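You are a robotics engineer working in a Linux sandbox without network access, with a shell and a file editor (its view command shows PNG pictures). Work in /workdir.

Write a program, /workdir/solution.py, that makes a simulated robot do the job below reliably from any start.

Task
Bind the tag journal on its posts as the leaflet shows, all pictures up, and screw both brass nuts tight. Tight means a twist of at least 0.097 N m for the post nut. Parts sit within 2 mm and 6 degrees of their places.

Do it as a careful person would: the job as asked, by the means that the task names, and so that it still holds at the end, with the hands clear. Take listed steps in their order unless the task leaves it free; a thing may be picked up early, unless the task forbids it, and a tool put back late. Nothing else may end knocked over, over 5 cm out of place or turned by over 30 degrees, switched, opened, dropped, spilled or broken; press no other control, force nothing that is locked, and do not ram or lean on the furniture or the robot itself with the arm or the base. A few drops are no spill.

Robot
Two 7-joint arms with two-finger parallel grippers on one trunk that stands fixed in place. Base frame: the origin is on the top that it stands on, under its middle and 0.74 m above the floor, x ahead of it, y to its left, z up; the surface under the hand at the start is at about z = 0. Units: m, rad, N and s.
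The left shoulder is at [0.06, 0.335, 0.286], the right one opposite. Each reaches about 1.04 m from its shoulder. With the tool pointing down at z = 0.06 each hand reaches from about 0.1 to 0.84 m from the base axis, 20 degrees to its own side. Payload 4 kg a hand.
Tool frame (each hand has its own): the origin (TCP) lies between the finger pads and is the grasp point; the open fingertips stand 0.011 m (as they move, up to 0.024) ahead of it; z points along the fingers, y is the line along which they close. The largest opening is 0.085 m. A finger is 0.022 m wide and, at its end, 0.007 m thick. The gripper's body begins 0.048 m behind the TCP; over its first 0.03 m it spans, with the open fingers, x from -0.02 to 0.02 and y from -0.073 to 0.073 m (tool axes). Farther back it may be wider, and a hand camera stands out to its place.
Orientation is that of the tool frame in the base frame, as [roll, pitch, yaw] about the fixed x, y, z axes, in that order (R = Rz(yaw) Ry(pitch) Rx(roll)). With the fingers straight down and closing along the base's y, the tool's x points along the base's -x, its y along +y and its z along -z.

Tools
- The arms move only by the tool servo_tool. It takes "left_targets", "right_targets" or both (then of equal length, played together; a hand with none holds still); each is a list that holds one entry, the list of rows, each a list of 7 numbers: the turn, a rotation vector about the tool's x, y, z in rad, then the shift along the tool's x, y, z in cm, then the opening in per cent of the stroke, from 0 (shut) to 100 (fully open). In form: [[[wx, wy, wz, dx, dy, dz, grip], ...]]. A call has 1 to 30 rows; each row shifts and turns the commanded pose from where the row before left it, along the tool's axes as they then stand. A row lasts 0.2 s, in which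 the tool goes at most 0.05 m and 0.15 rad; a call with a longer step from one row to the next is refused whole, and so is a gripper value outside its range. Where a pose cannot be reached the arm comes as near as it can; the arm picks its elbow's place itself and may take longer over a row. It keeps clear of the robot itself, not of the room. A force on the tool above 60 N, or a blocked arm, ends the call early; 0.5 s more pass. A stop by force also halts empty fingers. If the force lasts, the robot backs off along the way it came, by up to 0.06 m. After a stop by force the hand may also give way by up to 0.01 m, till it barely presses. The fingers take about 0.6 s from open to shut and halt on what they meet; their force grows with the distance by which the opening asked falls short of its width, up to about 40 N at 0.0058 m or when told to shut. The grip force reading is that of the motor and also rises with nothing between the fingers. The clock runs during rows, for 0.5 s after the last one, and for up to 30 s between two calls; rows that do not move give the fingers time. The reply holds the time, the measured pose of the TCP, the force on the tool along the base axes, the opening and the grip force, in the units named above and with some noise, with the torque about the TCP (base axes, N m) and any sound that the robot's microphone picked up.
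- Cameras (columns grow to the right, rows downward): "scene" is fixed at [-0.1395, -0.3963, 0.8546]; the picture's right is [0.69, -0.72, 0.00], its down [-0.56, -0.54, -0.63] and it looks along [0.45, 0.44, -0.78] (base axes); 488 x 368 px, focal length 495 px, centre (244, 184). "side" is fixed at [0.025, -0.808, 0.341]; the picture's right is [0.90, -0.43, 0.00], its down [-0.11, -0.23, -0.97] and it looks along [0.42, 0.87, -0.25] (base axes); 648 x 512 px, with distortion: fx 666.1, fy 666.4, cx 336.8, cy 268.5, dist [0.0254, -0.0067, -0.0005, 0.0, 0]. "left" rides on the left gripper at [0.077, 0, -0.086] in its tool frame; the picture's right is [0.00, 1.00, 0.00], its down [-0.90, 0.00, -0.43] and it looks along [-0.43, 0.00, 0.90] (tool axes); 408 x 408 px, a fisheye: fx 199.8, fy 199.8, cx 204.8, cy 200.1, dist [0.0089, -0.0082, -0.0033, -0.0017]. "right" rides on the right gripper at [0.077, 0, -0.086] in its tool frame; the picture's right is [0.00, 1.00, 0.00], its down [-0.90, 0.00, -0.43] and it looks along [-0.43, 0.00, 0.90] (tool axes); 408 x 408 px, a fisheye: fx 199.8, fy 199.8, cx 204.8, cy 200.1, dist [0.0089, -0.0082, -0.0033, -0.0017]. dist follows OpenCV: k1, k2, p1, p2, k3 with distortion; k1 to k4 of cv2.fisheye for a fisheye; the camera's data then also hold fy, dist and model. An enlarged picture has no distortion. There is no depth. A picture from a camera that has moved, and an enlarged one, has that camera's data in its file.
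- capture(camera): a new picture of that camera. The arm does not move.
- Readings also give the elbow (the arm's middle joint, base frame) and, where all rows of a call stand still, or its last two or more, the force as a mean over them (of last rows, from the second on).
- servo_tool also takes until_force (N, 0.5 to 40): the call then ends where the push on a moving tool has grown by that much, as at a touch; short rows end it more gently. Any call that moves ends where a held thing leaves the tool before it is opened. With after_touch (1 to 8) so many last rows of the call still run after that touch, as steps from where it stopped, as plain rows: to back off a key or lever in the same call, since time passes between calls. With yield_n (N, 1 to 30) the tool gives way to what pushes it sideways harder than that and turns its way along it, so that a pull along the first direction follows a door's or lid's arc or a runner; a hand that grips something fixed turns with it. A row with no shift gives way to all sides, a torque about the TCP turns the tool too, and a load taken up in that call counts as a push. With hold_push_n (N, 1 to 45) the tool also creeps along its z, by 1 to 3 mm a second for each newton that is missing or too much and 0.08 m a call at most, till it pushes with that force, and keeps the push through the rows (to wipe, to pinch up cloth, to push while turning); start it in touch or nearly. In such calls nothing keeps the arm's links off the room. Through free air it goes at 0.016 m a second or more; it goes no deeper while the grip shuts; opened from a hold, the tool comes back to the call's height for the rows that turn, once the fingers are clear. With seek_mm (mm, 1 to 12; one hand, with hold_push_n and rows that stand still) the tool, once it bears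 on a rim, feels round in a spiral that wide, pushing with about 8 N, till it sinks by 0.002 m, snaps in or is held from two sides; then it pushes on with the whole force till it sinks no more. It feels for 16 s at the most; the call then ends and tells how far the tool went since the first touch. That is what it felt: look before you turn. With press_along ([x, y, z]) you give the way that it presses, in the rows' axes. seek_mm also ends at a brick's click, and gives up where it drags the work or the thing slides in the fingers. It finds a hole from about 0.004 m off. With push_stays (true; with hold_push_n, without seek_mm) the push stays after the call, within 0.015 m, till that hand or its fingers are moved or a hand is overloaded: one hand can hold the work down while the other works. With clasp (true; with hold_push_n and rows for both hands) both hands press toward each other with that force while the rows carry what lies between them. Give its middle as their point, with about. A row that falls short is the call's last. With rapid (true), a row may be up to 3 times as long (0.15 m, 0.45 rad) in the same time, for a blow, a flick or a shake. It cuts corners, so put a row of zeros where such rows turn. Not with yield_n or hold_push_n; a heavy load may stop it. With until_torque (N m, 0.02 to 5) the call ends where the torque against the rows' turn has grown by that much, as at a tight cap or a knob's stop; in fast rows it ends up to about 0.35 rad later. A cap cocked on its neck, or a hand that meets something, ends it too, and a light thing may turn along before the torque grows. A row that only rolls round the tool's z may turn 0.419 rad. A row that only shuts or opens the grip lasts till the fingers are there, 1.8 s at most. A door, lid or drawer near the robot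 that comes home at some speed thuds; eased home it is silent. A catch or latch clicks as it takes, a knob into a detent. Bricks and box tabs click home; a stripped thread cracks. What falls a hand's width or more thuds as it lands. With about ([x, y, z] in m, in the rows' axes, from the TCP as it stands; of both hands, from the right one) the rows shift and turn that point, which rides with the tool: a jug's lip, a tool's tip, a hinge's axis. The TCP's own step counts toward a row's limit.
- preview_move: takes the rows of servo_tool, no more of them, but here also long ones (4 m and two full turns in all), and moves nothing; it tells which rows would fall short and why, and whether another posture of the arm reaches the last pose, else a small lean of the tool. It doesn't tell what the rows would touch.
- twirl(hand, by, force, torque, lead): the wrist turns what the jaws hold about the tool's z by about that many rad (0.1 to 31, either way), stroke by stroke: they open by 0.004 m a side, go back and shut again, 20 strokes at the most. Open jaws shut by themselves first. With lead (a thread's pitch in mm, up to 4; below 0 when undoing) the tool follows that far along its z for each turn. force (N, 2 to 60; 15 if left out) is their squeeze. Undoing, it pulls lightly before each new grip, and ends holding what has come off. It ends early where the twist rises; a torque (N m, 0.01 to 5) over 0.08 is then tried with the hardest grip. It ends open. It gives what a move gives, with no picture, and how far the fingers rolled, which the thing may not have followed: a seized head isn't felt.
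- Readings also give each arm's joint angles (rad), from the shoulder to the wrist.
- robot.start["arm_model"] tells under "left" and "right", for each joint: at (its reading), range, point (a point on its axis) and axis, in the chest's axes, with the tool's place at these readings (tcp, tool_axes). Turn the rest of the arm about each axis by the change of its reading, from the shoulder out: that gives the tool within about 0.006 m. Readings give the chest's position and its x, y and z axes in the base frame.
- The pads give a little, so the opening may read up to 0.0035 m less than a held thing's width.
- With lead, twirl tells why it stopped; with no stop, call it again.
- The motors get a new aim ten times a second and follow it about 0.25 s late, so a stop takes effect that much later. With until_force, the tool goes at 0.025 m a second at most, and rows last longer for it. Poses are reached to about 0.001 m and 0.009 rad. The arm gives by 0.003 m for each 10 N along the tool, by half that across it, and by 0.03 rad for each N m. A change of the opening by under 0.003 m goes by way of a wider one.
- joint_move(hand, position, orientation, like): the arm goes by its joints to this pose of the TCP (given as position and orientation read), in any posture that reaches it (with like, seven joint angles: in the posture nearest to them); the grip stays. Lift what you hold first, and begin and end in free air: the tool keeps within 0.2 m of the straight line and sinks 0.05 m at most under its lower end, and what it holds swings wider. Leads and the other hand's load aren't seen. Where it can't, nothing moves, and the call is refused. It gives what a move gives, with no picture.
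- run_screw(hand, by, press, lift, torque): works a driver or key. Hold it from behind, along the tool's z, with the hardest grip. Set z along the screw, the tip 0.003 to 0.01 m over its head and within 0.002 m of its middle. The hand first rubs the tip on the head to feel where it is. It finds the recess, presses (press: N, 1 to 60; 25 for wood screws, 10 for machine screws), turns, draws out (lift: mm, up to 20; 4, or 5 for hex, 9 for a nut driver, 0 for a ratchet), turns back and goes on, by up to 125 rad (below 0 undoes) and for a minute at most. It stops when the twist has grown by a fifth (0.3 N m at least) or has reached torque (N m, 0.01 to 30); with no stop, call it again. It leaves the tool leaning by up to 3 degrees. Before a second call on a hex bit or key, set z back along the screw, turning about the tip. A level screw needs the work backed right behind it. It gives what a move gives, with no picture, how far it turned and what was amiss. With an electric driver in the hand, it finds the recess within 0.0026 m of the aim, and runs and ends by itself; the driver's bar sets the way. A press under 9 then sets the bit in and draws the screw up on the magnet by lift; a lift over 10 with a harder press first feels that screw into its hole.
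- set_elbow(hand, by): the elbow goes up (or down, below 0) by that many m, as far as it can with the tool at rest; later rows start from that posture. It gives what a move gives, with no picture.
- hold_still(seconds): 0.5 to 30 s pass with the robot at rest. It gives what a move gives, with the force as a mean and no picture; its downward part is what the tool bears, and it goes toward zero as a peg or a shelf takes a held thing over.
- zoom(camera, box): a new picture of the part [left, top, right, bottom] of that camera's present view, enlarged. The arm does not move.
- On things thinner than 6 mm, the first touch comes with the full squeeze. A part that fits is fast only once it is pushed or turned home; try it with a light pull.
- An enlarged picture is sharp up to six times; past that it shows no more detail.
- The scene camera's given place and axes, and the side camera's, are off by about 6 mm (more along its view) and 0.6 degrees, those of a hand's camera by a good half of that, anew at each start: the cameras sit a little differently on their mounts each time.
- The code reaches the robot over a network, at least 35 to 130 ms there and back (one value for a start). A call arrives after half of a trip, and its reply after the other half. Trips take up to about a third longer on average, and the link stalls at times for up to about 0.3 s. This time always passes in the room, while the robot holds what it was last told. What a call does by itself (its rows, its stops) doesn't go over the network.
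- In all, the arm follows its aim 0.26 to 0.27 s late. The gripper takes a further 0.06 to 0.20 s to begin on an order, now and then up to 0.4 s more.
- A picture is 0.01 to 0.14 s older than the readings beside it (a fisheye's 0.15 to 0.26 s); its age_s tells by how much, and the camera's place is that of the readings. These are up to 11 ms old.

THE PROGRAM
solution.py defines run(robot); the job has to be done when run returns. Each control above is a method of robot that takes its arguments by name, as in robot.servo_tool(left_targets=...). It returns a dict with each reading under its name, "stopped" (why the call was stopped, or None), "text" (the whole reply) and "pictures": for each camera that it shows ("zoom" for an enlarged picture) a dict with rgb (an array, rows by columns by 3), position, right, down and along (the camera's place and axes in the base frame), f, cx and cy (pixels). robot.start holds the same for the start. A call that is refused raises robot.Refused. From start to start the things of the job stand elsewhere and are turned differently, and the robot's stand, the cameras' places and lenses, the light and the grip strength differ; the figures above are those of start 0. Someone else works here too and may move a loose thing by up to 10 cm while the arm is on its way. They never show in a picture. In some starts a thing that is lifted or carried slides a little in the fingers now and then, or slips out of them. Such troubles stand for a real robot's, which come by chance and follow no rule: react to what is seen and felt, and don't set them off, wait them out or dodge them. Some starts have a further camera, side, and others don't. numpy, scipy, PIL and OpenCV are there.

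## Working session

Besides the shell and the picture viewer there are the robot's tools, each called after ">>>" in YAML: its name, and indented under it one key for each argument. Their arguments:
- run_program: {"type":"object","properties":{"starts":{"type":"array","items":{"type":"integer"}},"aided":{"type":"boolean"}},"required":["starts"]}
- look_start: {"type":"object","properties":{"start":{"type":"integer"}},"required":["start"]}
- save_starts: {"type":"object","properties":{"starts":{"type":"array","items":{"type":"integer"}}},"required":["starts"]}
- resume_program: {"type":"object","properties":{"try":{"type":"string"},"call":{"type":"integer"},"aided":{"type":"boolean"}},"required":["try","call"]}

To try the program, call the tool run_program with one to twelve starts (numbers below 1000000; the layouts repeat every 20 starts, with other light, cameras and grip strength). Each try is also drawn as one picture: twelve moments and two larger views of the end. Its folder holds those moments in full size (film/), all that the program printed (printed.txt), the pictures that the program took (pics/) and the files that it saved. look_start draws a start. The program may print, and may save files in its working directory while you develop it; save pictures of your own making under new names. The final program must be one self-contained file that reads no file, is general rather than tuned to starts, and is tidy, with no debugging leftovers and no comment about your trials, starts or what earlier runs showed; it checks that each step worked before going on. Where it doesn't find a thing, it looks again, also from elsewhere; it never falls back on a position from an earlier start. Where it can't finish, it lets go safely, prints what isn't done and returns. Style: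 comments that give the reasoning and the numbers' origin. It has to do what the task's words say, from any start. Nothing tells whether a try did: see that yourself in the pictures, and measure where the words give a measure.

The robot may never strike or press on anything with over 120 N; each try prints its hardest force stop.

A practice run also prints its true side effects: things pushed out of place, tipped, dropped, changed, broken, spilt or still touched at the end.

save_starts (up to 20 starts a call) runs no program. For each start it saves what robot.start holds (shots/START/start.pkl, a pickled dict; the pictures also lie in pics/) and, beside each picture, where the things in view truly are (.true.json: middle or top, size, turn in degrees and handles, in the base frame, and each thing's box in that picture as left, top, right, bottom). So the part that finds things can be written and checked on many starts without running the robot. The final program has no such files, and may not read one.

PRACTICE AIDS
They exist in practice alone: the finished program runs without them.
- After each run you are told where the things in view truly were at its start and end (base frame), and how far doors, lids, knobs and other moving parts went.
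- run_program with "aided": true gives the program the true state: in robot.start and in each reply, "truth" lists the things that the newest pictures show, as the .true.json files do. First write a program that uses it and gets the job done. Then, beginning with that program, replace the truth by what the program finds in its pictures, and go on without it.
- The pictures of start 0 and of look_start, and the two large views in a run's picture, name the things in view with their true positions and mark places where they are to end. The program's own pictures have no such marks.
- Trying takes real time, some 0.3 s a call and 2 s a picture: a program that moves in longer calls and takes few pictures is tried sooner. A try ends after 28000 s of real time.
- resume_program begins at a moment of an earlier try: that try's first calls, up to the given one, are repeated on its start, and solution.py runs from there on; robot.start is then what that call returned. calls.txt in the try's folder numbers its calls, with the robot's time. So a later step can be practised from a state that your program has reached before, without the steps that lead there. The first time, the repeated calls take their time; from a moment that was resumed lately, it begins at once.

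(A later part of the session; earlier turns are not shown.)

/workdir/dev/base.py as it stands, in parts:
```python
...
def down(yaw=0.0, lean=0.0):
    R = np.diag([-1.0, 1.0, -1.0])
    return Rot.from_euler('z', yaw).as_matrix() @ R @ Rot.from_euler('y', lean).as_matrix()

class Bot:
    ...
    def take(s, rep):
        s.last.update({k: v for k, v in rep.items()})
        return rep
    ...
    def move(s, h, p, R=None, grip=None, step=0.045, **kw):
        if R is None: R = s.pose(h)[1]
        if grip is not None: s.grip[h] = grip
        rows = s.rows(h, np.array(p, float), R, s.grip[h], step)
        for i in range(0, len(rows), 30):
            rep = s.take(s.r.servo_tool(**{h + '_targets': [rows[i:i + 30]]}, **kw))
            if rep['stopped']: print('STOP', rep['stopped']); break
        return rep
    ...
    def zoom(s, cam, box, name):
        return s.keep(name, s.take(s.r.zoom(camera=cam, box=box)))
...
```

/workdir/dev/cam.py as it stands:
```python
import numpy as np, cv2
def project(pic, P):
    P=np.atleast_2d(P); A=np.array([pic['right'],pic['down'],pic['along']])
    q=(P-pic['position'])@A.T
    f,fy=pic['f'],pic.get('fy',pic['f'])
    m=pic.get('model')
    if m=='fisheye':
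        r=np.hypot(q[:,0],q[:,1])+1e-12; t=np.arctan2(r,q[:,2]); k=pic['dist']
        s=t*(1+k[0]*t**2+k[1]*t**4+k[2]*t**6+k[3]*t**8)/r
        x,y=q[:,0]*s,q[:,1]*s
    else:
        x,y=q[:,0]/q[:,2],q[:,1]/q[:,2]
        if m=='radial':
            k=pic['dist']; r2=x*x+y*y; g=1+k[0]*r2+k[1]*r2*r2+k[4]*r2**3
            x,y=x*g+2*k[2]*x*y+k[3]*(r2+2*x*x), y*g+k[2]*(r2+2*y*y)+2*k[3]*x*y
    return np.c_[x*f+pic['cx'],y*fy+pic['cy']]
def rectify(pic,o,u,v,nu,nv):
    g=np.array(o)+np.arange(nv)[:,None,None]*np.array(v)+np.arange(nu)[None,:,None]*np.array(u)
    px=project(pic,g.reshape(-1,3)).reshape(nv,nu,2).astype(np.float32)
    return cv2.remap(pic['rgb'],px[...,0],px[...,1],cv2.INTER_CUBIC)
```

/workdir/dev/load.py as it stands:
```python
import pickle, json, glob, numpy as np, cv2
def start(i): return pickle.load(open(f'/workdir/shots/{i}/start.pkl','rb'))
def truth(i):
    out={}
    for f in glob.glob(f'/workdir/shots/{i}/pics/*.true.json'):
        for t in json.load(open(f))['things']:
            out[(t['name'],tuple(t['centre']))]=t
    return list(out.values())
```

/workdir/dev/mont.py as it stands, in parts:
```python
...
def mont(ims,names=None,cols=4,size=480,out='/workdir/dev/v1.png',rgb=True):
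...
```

```bash
cd /workdir; cat dev/base.py dev/cam.py > solution.py; cat >> solution.py <<'E'

np.set_printoptions(precision=2, suppress=True, linewidth=150)
s_, c_ = np.sin(np.radians(25.5)), np.cos(np.radians(25.5))
MR = np.array([[0, 1, 0], [-c_, 0, -s_], [-s_, 0, c_]])
def run(robot):
    b = Bot(robot); h = 'right'
    k = [0]
    def st(tag):
        L = b.last
        pic = b.zoom(h, [150, 70, 260, 180], f'z{k[0]}')['pictures']['zoom']; k[0] += 1
        R = np.array([pic['right'], pic['down'], pic['along']]).T @ MR
        p = pic['position'] - R @ [0.077, 0, -0.086]
        print(tag, 't', L['time'], np.array(L[h + '_position']) * 1e3, L[h + '_orientation'], 'cam', p * 1e3, Rot.from_matrix(R @ down(-np.pi / 2).T).as_rotvec() * 1e3)
    def rows(r, **k):
        return b.take(robot.servo_tool(right_targets=[r], **k))
    st('start')
    b.move(h, [0.295, -0.03, 0.12], down(-np.pi / 2)); st('a')
    for i in range(2): rows([[0, 0, 0, 0, 0, 0, 100]]); st('zero')
    for d in (0.03, 0.03, 0.03, -0.03, -0.03, -0.03, .1, -.1, 1, -1):
        rows([[0, 0, 0, d, 0, 0, 100]]); st(f'x{d}')
    for d in (0.03, 0.03, -0.03, -0.03, .1, -.1, 1, -1):
        rows([[0, 0, 0, 0, d, 0, 100]]); st(f'y{d}')
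    for d in (0.03, 0.03, -0.03, -0.03, .1, -.1, 1, -1):
        rows([[0, 0, 0, 0, 0, d, 100]]); st(f'z{d}')
    for d in (0.003, 0.003, -0.006):
        rows([[0, 0, d, 0, 0, 0, 100]]); st(f'rz{d}')
    rows([[0, 0, 0, -4, 0, 0, 100]]*4); st('far')
    rows([[0, 0, 0, 0, 0, 0, 100]]); st('zero')
    rows([[0, 0, 0, 4, 0, 0, 100]]*4); st('back')
    rows([[0, 0, 0, 0, 0, 0, 100]]); st('zero')
    rows([[0, 0, 0, 0, 0, 0, 100]]); st('zero')
E
```

```text
(no output)
```

>>> run_program:
  starts: [0]

```text
start 0: the program ran to its end; ended at 34 s after 75 calls; force stops 0; side effects: none; picture: runs/006_start0/film.png
truly, at the start (base frame, m): page block middle [0.268, 0.195, 0.019], turned -89.0 degrees; spacer strip middle [0.268, -0.15, 0.018], turned -90.0 degrees; page block middle [0.388, 0.342, 0.019], turned -89.0 degrees; spacer strip middle [0.268, -0.196, 0.018], turned -90.0 degrees; page block middle [0.264, 0.338, 0.019], turned -89.0 degrees; spacer strip middle [0.268, -0.242, 0.018], turned -90.0 degrees; page block middle [0.392, 0.198, 0.019], turned -89.0 degrees; spacer strip middle [0.267, -0.288, 0.018], turned -90.0 degrees; front cover middle [0.39, -0.197, 0.018], turned -90.0 degrees; leather strip middle [0.267, -0.334, 0.018], turned -90.0 degrees; post nut middle [0.104, -0.124, 0.007], turned -103.0 degrees; post nut middle [0.211, -0.244, 0.015], turned 148.0 degrees; leaflet middle [0.599, 0.039, 0.133], turned -91.0 degrees; spacer board middle [0.328, -0.242, 0.008], turned -90.0 degrees; back cover middle [0.295, -0.005, 0.048], turned -90.0 degrees; page board middle [0.328, 0.269, 0.008], turned -89.0 degrees
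truly, at the end (base frame, m): page block middle [0.268, 0.195, 0.019], turned -89.0 degrees; spacer strip middle [0.268, -0.15, 0.018], turned -90.0 degrees; page block middle [0.388, 0.342, 0.019], turned -89.0 degrees; spacer strip middle [0.268, -0.196, 0.018], turned -90.0 degrees; page block middle [0.264, 0.338, 0.019], turned -89.0 degrees; spacer strip middle [0.268, -0.242, 0.018], turned -90.0 degrees; page block middle [0.392, 0.198, 0.019], turned -89.0 degrees; spacer strip middle [0.267, -0.288, 0.018], turned -90.0 degrees; front cover middle [0.39, -0.197, 0.018], turned -90.0 degrees; leather strip middle [0.267, -0.334, 0.018], turned -90.0 degrees; post nut middle [0.104, -0.124, 0.007], turned -103.0 degrees; post nut middle [0.211, -0.244, 0.015], turned 148.0 degrees; back cover middle [0.295, -0.005, 0.048], turned -90.0 degrees; binding jig middle [0.295, -0.005, 0.014], turned -90.0 degrees; spacer board middle [0.328, -0.242, 0.008], turned -90.0 degrees; leaflet middle [0.599, 0.039, 0.133], turned -91.0 degrees
4  121.89] [-1.19  2.42 -1.65]
y0.03 t 13.9 [295.1 -31.  121. ] [-3.138, 0.002, 1.569] cam [294.69 -31.29 121.77] [-2.22  3.51 -1.43]
y0.03 t 14.7 [295.1 -31.  121.1] [-3.138, 0.002, 1.571] cam [294.63 -31.19 121.87] [-2.22  3.25 -1.15]
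y-0.03 t 15.5 [295.1 -30.9 121.1] [-3.138, 0.002, 1.571] cam [294.64 -31.19 121.87] [-2.22  3.27 -1.1 ]
y-0.03 t 16.3 [294.4 -30.3 120.9] [-3.138, 0.002, 1.571] cam [293.88 -30.39 121.77] [-2.22  2.91 -0.87]
y0.1 t 17.2 [296.  -30.3 121. ] [-3.138, 0.002, 1.569] cam [295.59 -30.39 121.46] [-2.18  3.39 -1.5 ]
y-0.1 t 18.0 [294.7 -29.9 121.1] [-3.14, 0.002, 1.571] cam [293.98 -30.3  121.59] [-2.33  2.89 -0.97]
y1 t 18.8 [304.4 -30.7 121.1] [-3.138, 0.002, 1.571] cam [304.12 -30.71 121.89] [-2.44  4.1  -1.61]
y-1 t 19.6 [293.4 -30.6 121.1] [-3.14, 0.002, 1.571] cam [293.13 -30.54 121.72] [-1.64  1.59 -0.41]
z0.03 t 20.5 [293.5 -30.9 120.8] [-3.138, 0.002, 1.571] cam [293.27 -30.79 121.47] [-2.22  3.17 -0.82]
z0.03 t 21.3 [293.5 -30.7 119.4] [-3.138, 0.002, 1.571] cam [293.15 -30.69 120.07] [-2.22  3.41 -0.77]
z-0.03 t 22.1 [294.1 -30.1 120.7] [-3.138, 0.002, 1.571] cam [294.06 -29.98 121.36] [-2.09  3.06 -1.2 ]
z-0.03 t 22.9 [294.1 -30.1 120.7] [-3.138, 0.002, 1.571] cam [293.95 -29.99 121.27] [-2.22  3.18 -1.13]
z0.1 t 23.8 [294.1 -30.1 120.7] [-3.138, 0.002, 1.571] cam [293.95 -29.99 121.27] [-2.22  3.18 -1.13]
z-0.1 t 24.6 [294.1 -30.1 120.7] [-3.138, 0.002, 1.571] cam [294.05 -29.99 121.27] [-2.22  3.18 -1.13]
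z1 t 25.4 [294.4 -29.7 110.5] [-3.138, 0.002, 1.571] cam [293.89 -29.73 111.3 ] [-2.62  4.02 -0.81]
z-1 t 26.3 [294.9 -29.4 120.9] [-3.14, 0.0, 1.569] cam [294.17 -29.31 121.5 ] [-1.33  2.28 -1.72]
rz0.003 t 27.1 [294.6 -29.4 120.5] [-3.138, 0.002, 1.571] cam [293.94 -29.38 121.06] [-2.09  3.22 -1.15]
rz0.003 t 27.9 [295.5 -30.2 120.3] [-3.138, 0.002, 1.562] cam [294.77 -30.28 121.06] [-2.09  3.45 -9.6 ]
rz-0.006 t 28.8 [295.5 -30.2 120.5] [-3.138, 0.002, 1.569] cam [294.91 -30.26 121.04] [-1.86  3.11 -1.6 ]
far t 30.3 [ 294.3 -190.9  120.6] [-3.14, 0.0, 1.571] cam [ 293.87 -191.37  121.17] [-0.88  2.47 -1.6 ]
zero t 31.1 [ 294.4 -190.4  120.5] [-3.138, 0.002, 1.571] cam [ 293.9  -190.99  121.07] [-2.22  3.22 -1.57]
back t 32.7 [295.2 -29.2 121.1] [-3.138, 0.003, 1.571] cam [294.83 -29.49 121.88] [-3.47  3.2  -1.15]
zero t 33.5 [295.3 -29.7 121.3] [-3.138, 0.002, 1.571] cam [294.9  -29.88 121.86] [-2.09  2.89 -0.7 ]
zero t 34.4 [295.3 -29.7 121.3] [-3.138, 0.002, 1.571] cam [294.88 -29.9  121.88] [-2.31  3.1  -0.7 ]
```

```bash
cd /workdir/dev; cat > col.py <<'E'
from load import *; from cam import *; from mont import mont
np.set_printoptions(precision=2,suppress=True,linewidth=200)
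ims=[];names=[]
for i in range(20):
    s=start(i)
    for h in ('left','right'):
        if (i+(h=='left'))%2==0 or i<0:
            ims.append(s['pictures'][h]['rgb']); names.append(f'{i}{h}')
mont(ims,names,cols=5,size=390)
E
python3 col.py
```

```text
(no output)
```

View /workdir/dev/v1.png

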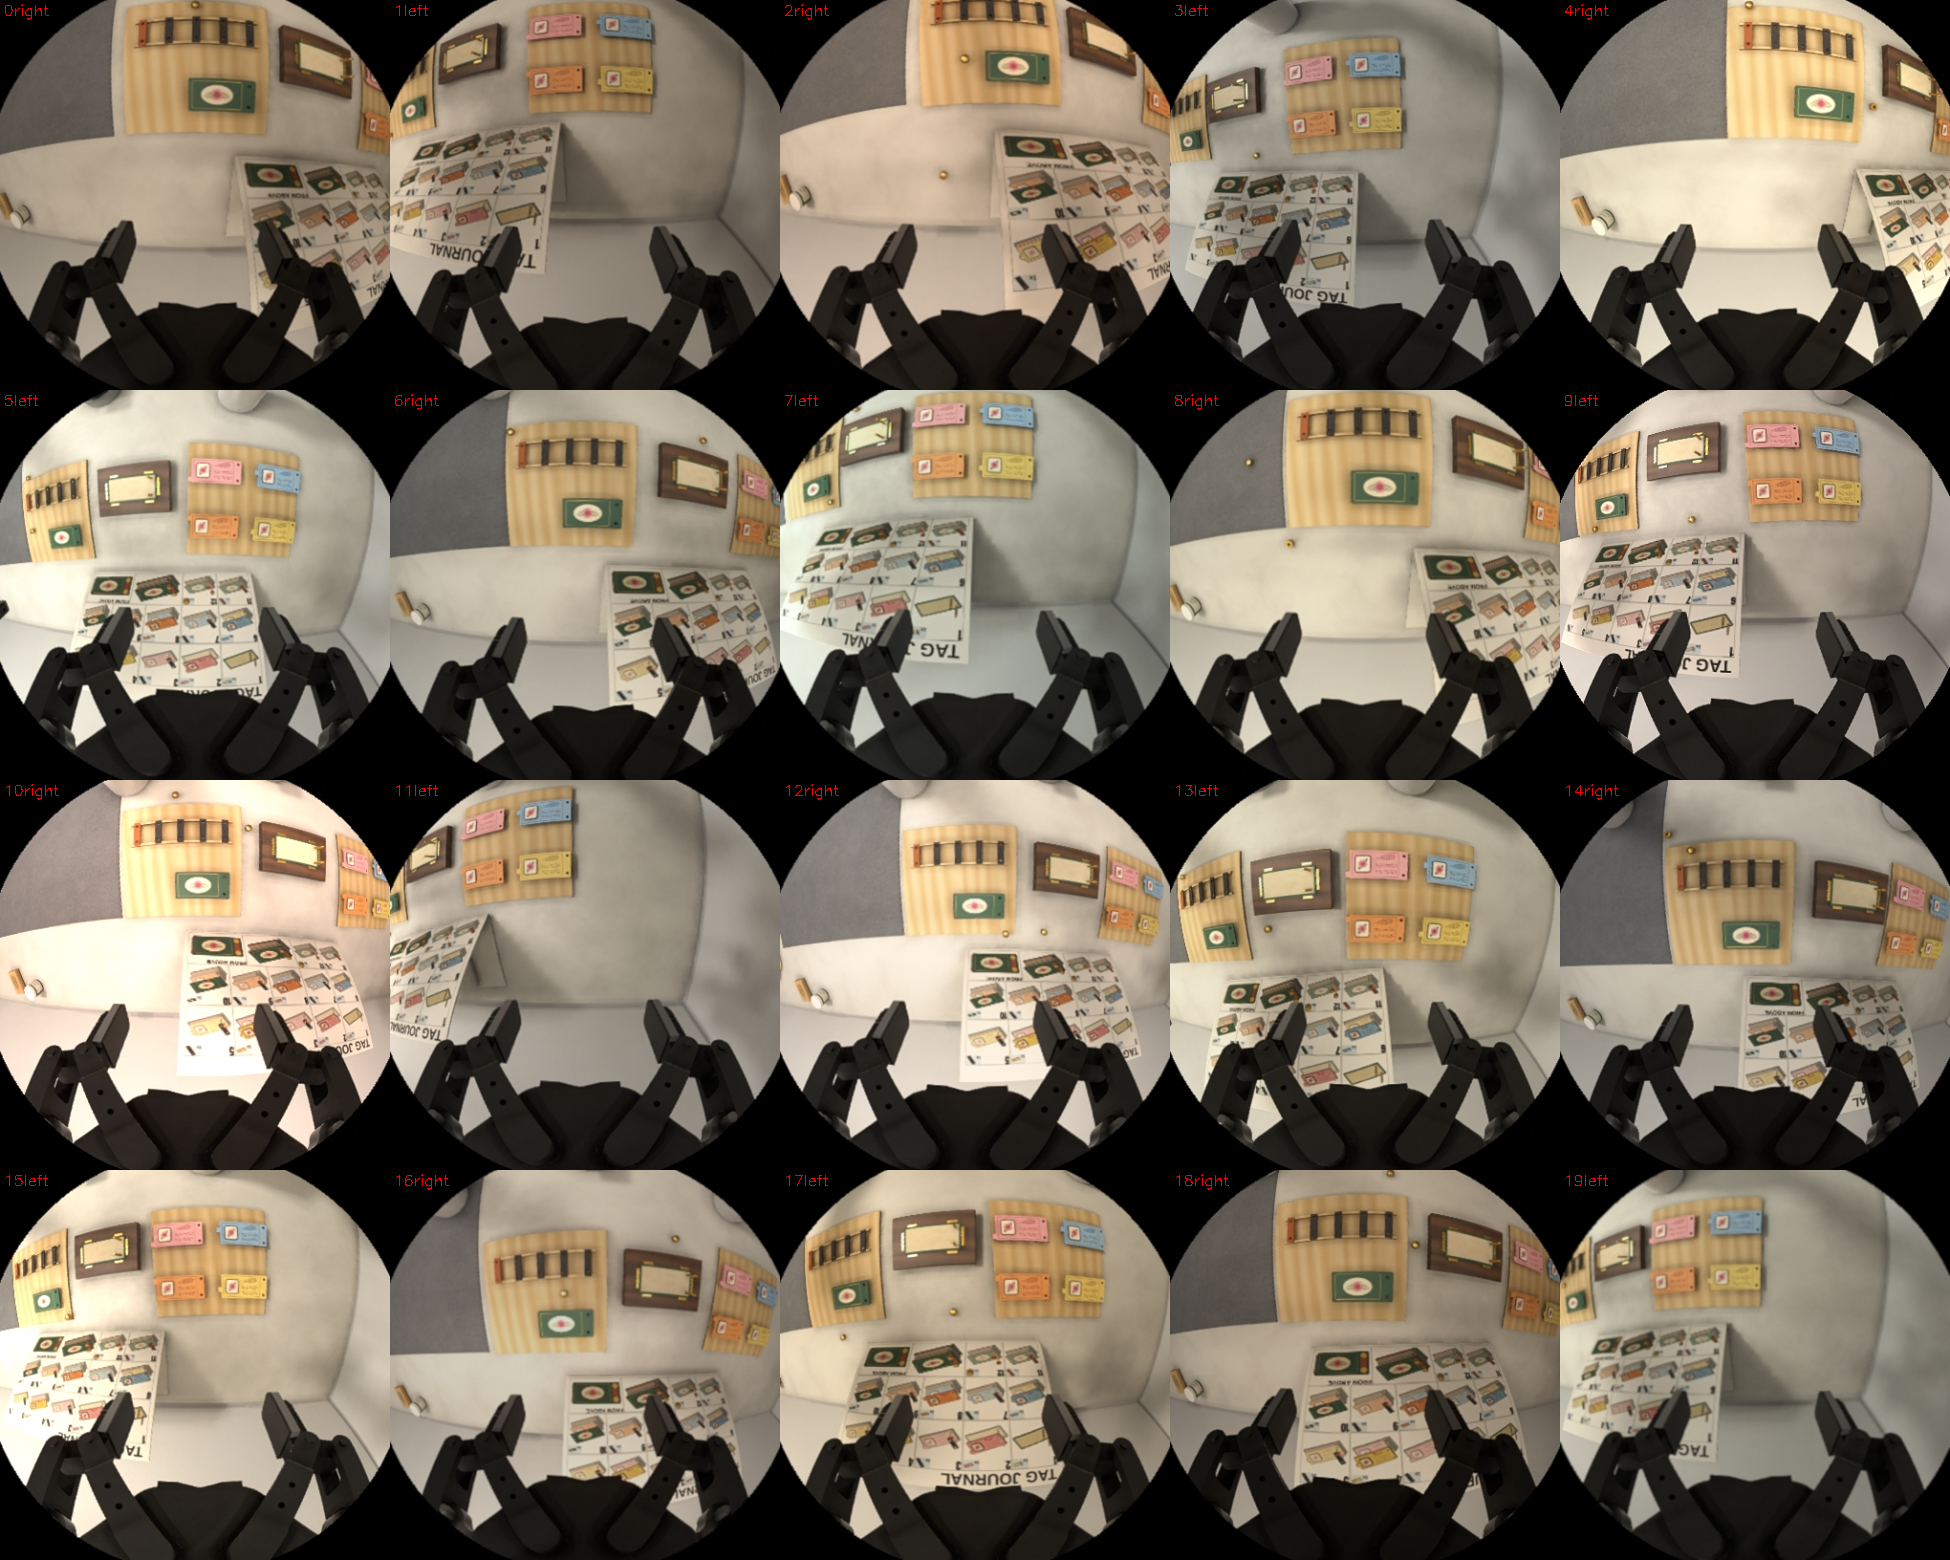

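```bash
cd /workdir/dev; cat > col.py <<'E'
from load import *; from cam import *; from mont import mont
np.set_printoptions(precision=2,suppress=True,linewidth=200)
rows={}
for i in range(20):
    s=start(i); T=truth(i)
    get=lambda n:[t for t in T if t['name']==n]
    J=np.array(get('back cover')[0]['centre']); J[2]=.029
    pg=sorted(get('page block'),key=lambda t:t['centre'][0]); near=sorted(pg[:2],key=lambda t:t['centre'][1]); far=sorted(pg[2:],key=lambda t:t['centre'][1])
    C=np.array(get('front cover')[0]['centre'])
    pts={'paper':(J,.012),'wood':(J+[0.045,0,-.003],.005),'table':(J+[0.1,0,-.029],.015),'board':(C+[0,-.11,-.01],.02),
      'pink':(np.array(near[0]['centre'])+[0,.02,0],.018),'blue':(np.array(near[1]['centre'])+[0,.02,0],.018),'orange':(np.array(far[0]['centre'])+[0,.02,0],.018),'yellow':(np.array(far[1]['centre'])+[0,.02,0],.018),
      'green':(C+[0,.04,0],.008),'board2':(np.mean([t['centre'] for t in pg],0)-[0,0,.01],.015),'mat':(C+[-.05,-.32,-.015],.02)}
    for h in ('left','right'):
        p=s['pictures'][h]; o={}
        for k,(c,r) in pts.items():
            px=project(p,c)[0]
            if np.hypot(*(px-204))>200 or px[1]>230 or px[1]<8: continue
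            o[k]=np.median(rectify(p,c-[r,r,0],(r/4,0,0),(0,r/4,0),9,9).reshape(-1,3),0)
        for k,n in (('strip','spacer strip'),('leather','leather strip')):
            c=np.array(get(n)[0]['centre']); px=project(p,c)[0]
            if h=='right' and px[1]>12:
                a=rectify(p,c-[.012,.012,0],(.002,0,0),(0,.002,0),13,13).reshape(-1,3); o[k]=np.median(a[np.argsort(a[:,1])[:40]],0)
        if 'table' not in o: continue
        print(i,h,o['table'],o.get('paper'),o.get('strip'))
        for k,v in o.items():
            l=np.log((v+1)/(o['table']+1)); rows.setdefault(k,[]).append([l[0]-l[1],l[2]-l[1],l[1]])
for k,v in rows.items():
    v=np.array(v); print(k,len(v),np.median(v,0),v.min(0),v.max(0))
ims=[]
for i in (1,7,9,11,19,3):
    s=start(i); im=rectify(s['pictures']['left'],(1.0,1.2,0),(0,-.002,0),(-.002,0,0),600,550).copy()
    for k in range(0,600,50): cv2.line(im,(k,0),(k,550),(255,0,0),1); cv2.line(im,(0,k),(600,k),(255,0,0),1)
    ims.append(im)
mont(ims,(1,7,9,11,19,3),cols=3,size=600)
E
python3 col.py | tail -40
```

```text
6 right [165. 157. 139.] [201. 179. 139.] [59.  54.  47.5]
7 left [206. 206. 188.] [234. 230. 190.] None
7 right [237. 206. 174.] [255. 234. 175.] [84.  67.5 52. ]
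8 left [199. 185. 161.] [215. 191. 147.] None
8 right [203. 191. 166.] [217. 194. 146.] [61. 54. 45.]
9 left [223. 208. 190.] [253. 227. 183.] None
9 right [209. 195. 179.] None [74. 65. 57.]
10 left [223. 201. 177.] None None
10 right [255. 232. 204.] [255. 255. 202.] [88.  71.5 59.5]
11 left [185. 173. 156.] None None
11 right [179. 162. 137.] [230. 196. 145.] [74. 65. 54.]
12 left [195. 190. 175.] [220. 204. 165.] None
12 right [193. 178. 158.] [222. 194. 151.] [69. 61. 52.]
13 left [182. 172. 149.] [226. 205. 158.] None
13 right [171. 159. 138.] [212. 189. 143.] [60. 55. 48.]
14 left [153. 144. 131.] [174. 155. 122.] None
14 right [152. 144. 130.] [180. 160. 125.] [46. 43. 38.]
15 left [255. 246. 215.] [246. 214. 164.] None
15 right [224. 195. 162.] [216. 176. 129.] [77.  63.  49.5]
16 left [198. 178. 153.] [190. 158. 118.] None
16 right [184. 170. 151.] [180. 156. 120.] [58. 51. 44.]
17 left [208. 191. 163.] [236. 206. 155.] None
17 right [182. 167. 143.] [207. 179. 133.] [61.  51.5 38. ]
18 left [189. 173. 153.] [227. 196. 153.] None
18 right [145. 132. 113.] [175. 149. 112.] [52.5 44.5 35.5]
19 left [174. 167. 148.] [221. 200. 157.] None
19 right [148. 136. 118.] [183. 158. 121.] [56.  48.  40.5]
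paper 35 [ 0.05 -0.13  0.1 ] [-0.09 -0.14 -0.14] [ 0.1  -0.1   0.19]
wood 39 [ 0.19 -0.1  -0.81] [ 0.12 -0.21 -1.09] [ 0.28 -0.03 -0.51]
table 40 [0. 0. 0.] [0. 0. 0.] [0. 0. 0.]
board 32 [ 0.12 -0.24  0.06] [-0.06 -0.3  -0.18] [ 0.14 -0.19  0.17]
pink 26 [ 0.31  0.05 -0.22] [ 0.29  0.02 -0.4 ] [ 0.36  0.08 -0.09]
blue 20 [-0.2   0.18 -0.25] [-0.22  0.16 -0.37] [-0.17  0.19 -0.09]
orange 35 [ 0.38 -0.43 -0.35] [ 0.33 -0.51 -0.55] [ 0.43 -0.35 -0.18]
yellow 28 [ 0.12 -0.54 -0.16] [ 0.1  -0.58 -0.33] [ 0.16 -0.46  0.01]
green 38 [-0.29 -0.14 -0.58] [-0.33 -0.19 -0.75] [-0.22 -0.1  -0.44]
board2 29 [ 0.16 -0.3  -0.19] [ 0.13 -0.33 -0.43] [ 0.2  -0.27 -0.06]
mat 21 [-0.03  0.07 -0.45] [-0.04  0.05 -0.51] [ 0.01  0.08 -0.31]
strip 19 [ 0.06 -0.04 -1.1 ] [ 0.01 -0.14 -1.25] [ 0.11  0.01 -0.9 ]
leather 19 [ 0.37 -0.39 -0.72] [ 0.28 -0.5  -0.95] [ 0.48 -0.36 -0.55]
```

View /workdir/dev/v1.png

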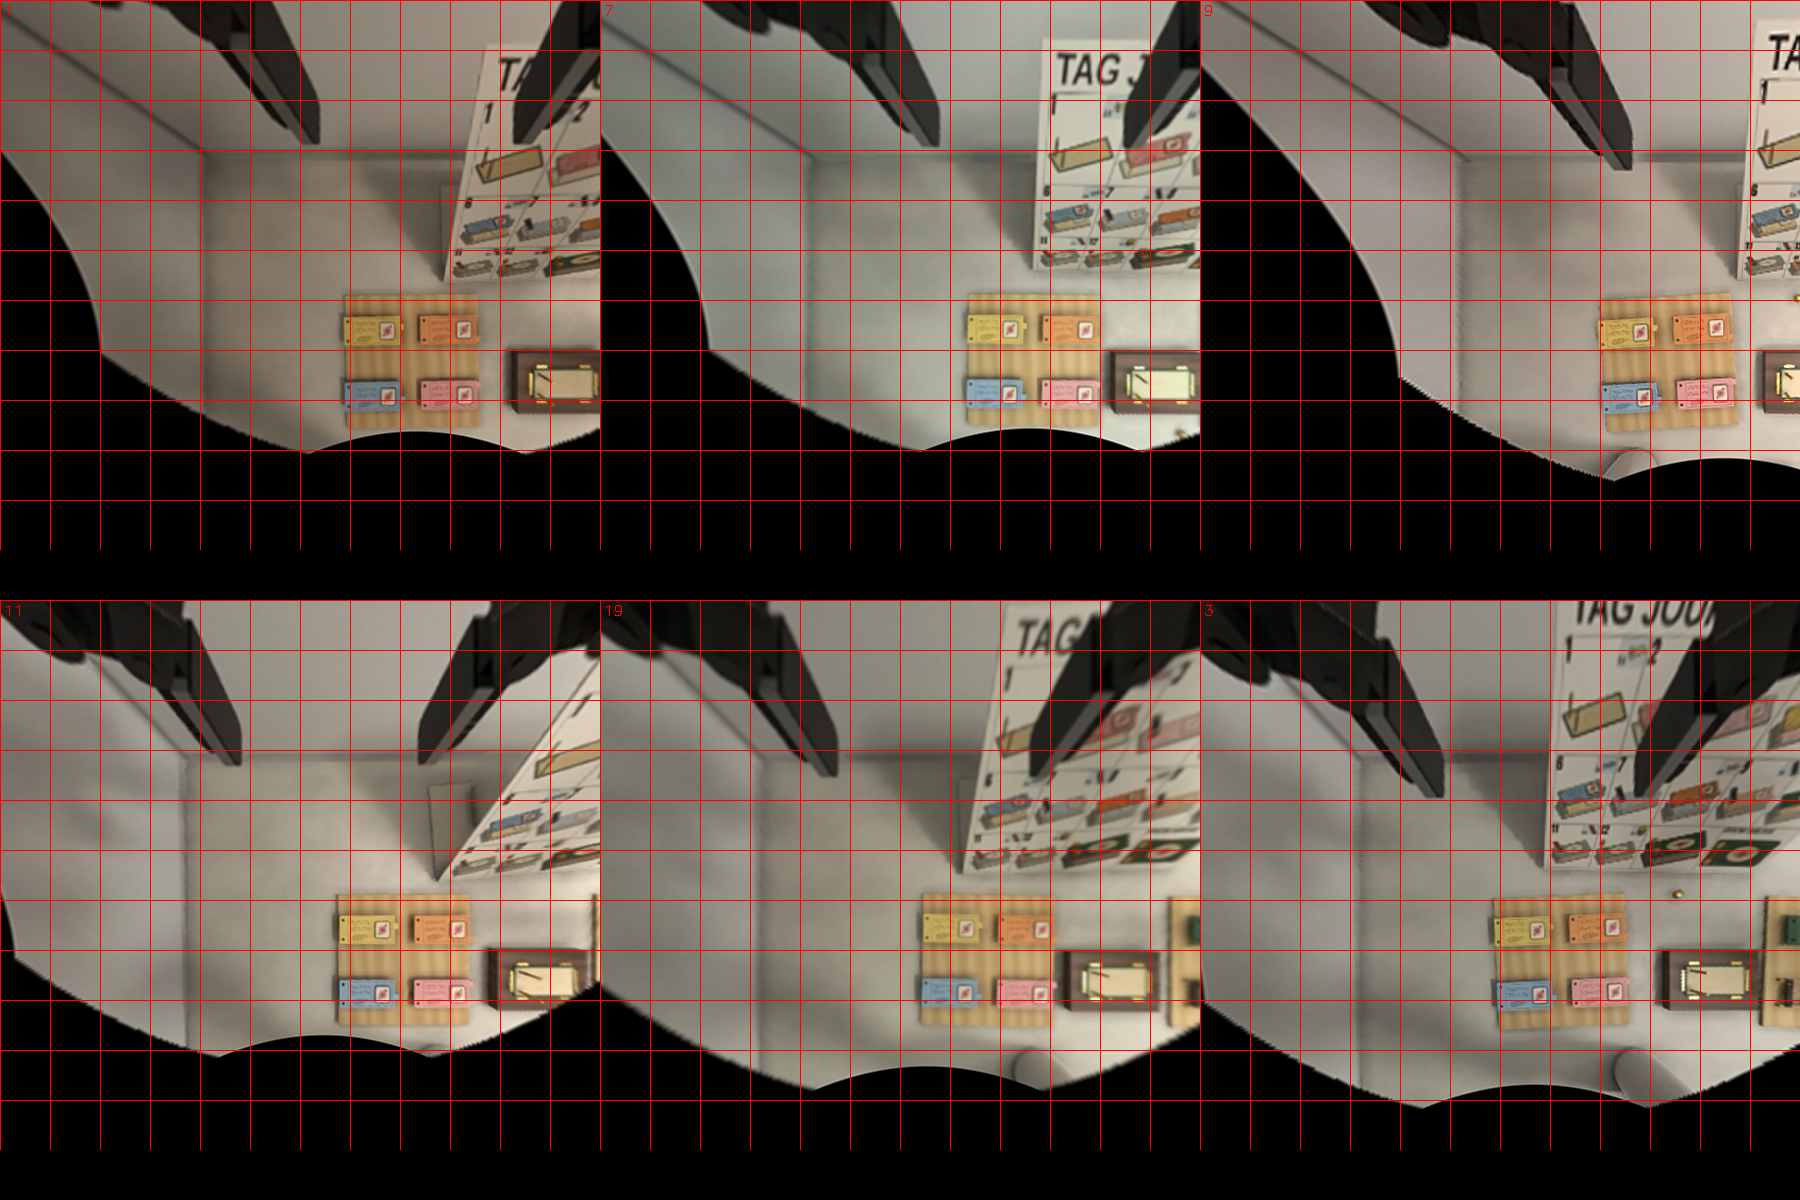

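```bash
cd /workdir/dev; cat > m3.py <<'E'
import re,pickle,numpy as np
from scipy.spatial.transform import Rotation as Rot
np.set_printoptions(precision=2,suppress=True,linewidth=200)
s_, c_ = np.sin(np.radians(25.5)), np.cos(np.radians(25.5))
MR = np.array([[0, 1, 0], [-c_, 0, -s_], [-s_, 0, c_]])
for l in open('../runs/004_start0/printed.txt'):
    m=re.match(r'(\w+) \[.*own \[(.*)\] \[(.*)\]',l)
    if not m: continue
    p=np.array(m[2].split(),float); R=Rot.from_euler('xyz',eval(m[3])).as_matrix()
    pic=pickle.load(open(f'../runs/004_start0/{m[1]}.pkl','rb'))['pictures']['zoom']
    Rc=np.array([pic['right'],pic['down'],pic['along']]).T@MR
    d=pic['position']-Rc@[.077,0,-.086]-p
    print(m[1],'base',d*1e3,'tool',Rc.T@d*1e3,Rot.from_matrix(R.T@Rc).as_rotvec()*1e3)
E
python3 m3.py
```

```text
j0 base [-0.32  0.01  0.45] tool [ 0.33  0.01 -0.45] [-0.03  0.18 -0.13]
p0 base [-0.32  0.01  0.45] tool [ 0.33  0.01 -0.45] [-0.03  0.18 -0.18]
j1 base [-0.56 -0.11  0.7 ] tool [ 0.31 -0.48 -0.7 ] [-0.21  0.66  0.01]
p1 base [-0.56 -0.11  0.7 ] tool [ 0.31 -0.48 -0.7 ] [-0.21  0.66  0.04]
j2 base [-0.63  0.03  0.57] tool [ 0.03 -0.63 -0.57] [ 1.17 -0.77  0.78]
p2 base [-0.63  0.03  0.55] tool [ 0.03 -0.63 -0.55] [ 1.17 -0.75  0.78]
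p3 base [-0.51 -0.16  0.55] tool [-0.16 -0.51 -0.55] [ 1.11 -0.66  1.52]
p4 base [-0.56  0.03  0.67] tool [ 0.02 -0.56 -0.67] [ 0.67 -0.88  1.46]
j3 base [-0.38  0.12  0.48] tool [-0.08 -0.38 -0.49] [ 1.16 -1.22  0.61]
p5 base [-0.38  0.12  0.48] tool [-0.08 -0.38 -0.49] [ 1.16 -1.22  0.61]
s0 base [-0.22 -0.27  0.35] tool [-0.27 -0.22 -0.34] [ 0.15  0.05 -0.21]
s1 base [-0.59 -0.07  0.75] tool [-0.07 -0.59 -0.74] [ 0.05  0.05 -0.44]
l0 base [-0.55 -0.13  0.5 ] tool [-0.13 -0.55 -0.5 ] [-0.2  -0.62  0.65]
n0 base [-0.68 -0.4   0.49] tool [-0.4  -0.68 -0.48] [ 0.37 -0.33  0.46]
n1 base [-0.42 -0.1   0.44] tool [-0.11 -0.43 -0.43] [ 1.41 -1.19  1.75]
c0 base [-0.5  -0.17  0.32] tool [-0.17 -0.5  -0.32] [ 1.33 -0.01  1.15]
c1 base [-0.67 -0.08  0.78] tool [-0.09 -0.67 -0.78] [ 0.24 -1.01  0.15]
g0 base [ 0.42 -0.15 -0.46] tool [-0.15  0.42  0.46] [-0.93  0.24  1.04]
g1 base [ 0.48 -0.28 -0.5 ] tool [-0.28  0.48  0.5 ] [-0.59 -1.43 -0.16]
g2 base [ 0.4  -0.09 -0.5 ] tool [-0.09  0.4   0.5 ] [ 0.59 -1.52  0.77]
g3 base [ 0.34 -0.18 -0.2 ] tool [-0.18  0.34  0.21] [ 0.28 -0.06  0.32]
g4 base [ 0.62 -0.13 -0.64] tool [-0.13  0.62  0.64] [ 0.5  -0.65 -0.28]
g5 base [ 0.62 -0.13 -0.64] tool [-0.13  0.62  0.64] [ 0.5  -0.65 -0.23]
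g6 base [ 0.3   0.11 -0.33] tool [ 0.31 -0.1   0.33] [0.6  0.64 0.43]
p6 base [ 0.48 -0.2  -0.83] tool [-0.2   0.48  0.83] [ 0.12 -1.06  0.51]
```

```bash
cd /workdir; head -16 runs/006_start0/printed.txt; python3 -c "
import cv2,numpy as np
a=cv2.imread('runs/004_start0/film/'+sorted(__import__('os').listdir('runs/004_start0/film'))[-1]); print(a.shape)
import sys; sys.path.insert(0,'dev')
from load import *; from mont import mont
ims=[start(2)['pictures']['scene']['rgb'][:200,240:440],start(10)['pictures']['scene']['rgb'][:200,250:450],start(1)['pictures']['scene']['rgb'][130:330,280:480],start(0)['pictures']['scene']['rgb'][170:368,20:218],start(0)['pictures']['side']['rgb'][:200,400:600],start(5)['pictures']['scene']['rgb'][40:300,90:350]]
mont(ims,cols=3,size=500)
"
```

```text
start t 0.0 [ 487.6 -240.1  261. ] [-3.142, 0.002, -3.142] cam [ 487.24 -240.17  261.63] [  -0.96    0.28 1569.46]
a t 3.1 [292.8 -30.3 119.3] [-3.14, 0.002, 1.569] cam [292.3  -30.03 119.9 ] [-2.62  2.45 -2.41]
zero t 3.9 [293.  -30.2 119.2] [-3.138, 0.002, 1.571] cam [292.43 -30.12 119.79] [-2.53  3.15 -1.25]
zero t 4.8 [293.1 -30.2 119.2] [-3.138, 0.002, 1.571] cam [292.55 -30.11 119.89] [-2.44  2.94 -1.2 ]
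x0.03 t 5.6 [293.1 -30.2 119.2] [-3.138, 0.002, 1.571] cam [292.54 -30.12 119.79] [-2.53  3.05 -1.18]
x0.03 t 6.4 [293.9 -29.2 120.3] [-3.138, 0.002, 1.571] cam [293.26 -29.28 120.86] [-2.09  3.01 -1.15]
x0.03 t 7.2 [293.8 -29.2 120.2] [-3.138, 0.002, 1.571] cam [293.26 -29.28 120.77] [-2.13  3.08 -1.06]
x-0.03 t 8.1 [293.8 -29.3 120.2] [-3.138, 0.002, 1.571] cam [293.26 -29.29 120.77] [-2.22  3.08 -1.06]
x-0.03 t 8.9 [294.8 -30.4 120.2] [-3.138, 0.002, 1.569] cam [293.99 -30.47 120.86] [-1.97  3.37 -1.65]
x-0.03 t 9.7 [294.7 -30.3 120.2] [-3.138, 0.002, 1.571] cam [293.92 -30.38 120.86] [-2.09  3.22 -1.36]
x0.1 t 10.6 [294.7 -30.4 120.2] [-3.138, 0.002, 1.571] cam [293.92 -30.38 120.86] [-2.09  3.27 -1.36]
x-0.1 t 11.4 [294.6 -30.2 121.1] [-3.14, 0.002, 1.571] cam [294.13 -30.18 121.87] [-2.13  2.92 -1.51]
x1 t 12.2 [295.1 -20.4 121.2] [-3.138, 0.002, 1.571] cam [294.52 -20.45 121.83] [-2.89  3.24 -1.27]
x-1 t 13.0 [294.5 -30.4 121.1] [-3.14, 0.0, 1.569] cam [294.07 -30.4  121.89] [-1.19  2.42 -1.65]
y0.03 t 13.9 [295.1 -31.  121. ] [-3.138, 0.002, 1.569] cam [294.69 -31.29 121.77] [-2.22  3.51 -1.43]
y0.03 t 14.7 [295.1 -31.  121.1] [-3.138, 0.002, 1.571] cam [294.63 -31.19 121.87] [-2.22  3.25 -1.15]
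(400, 640, 3)
```

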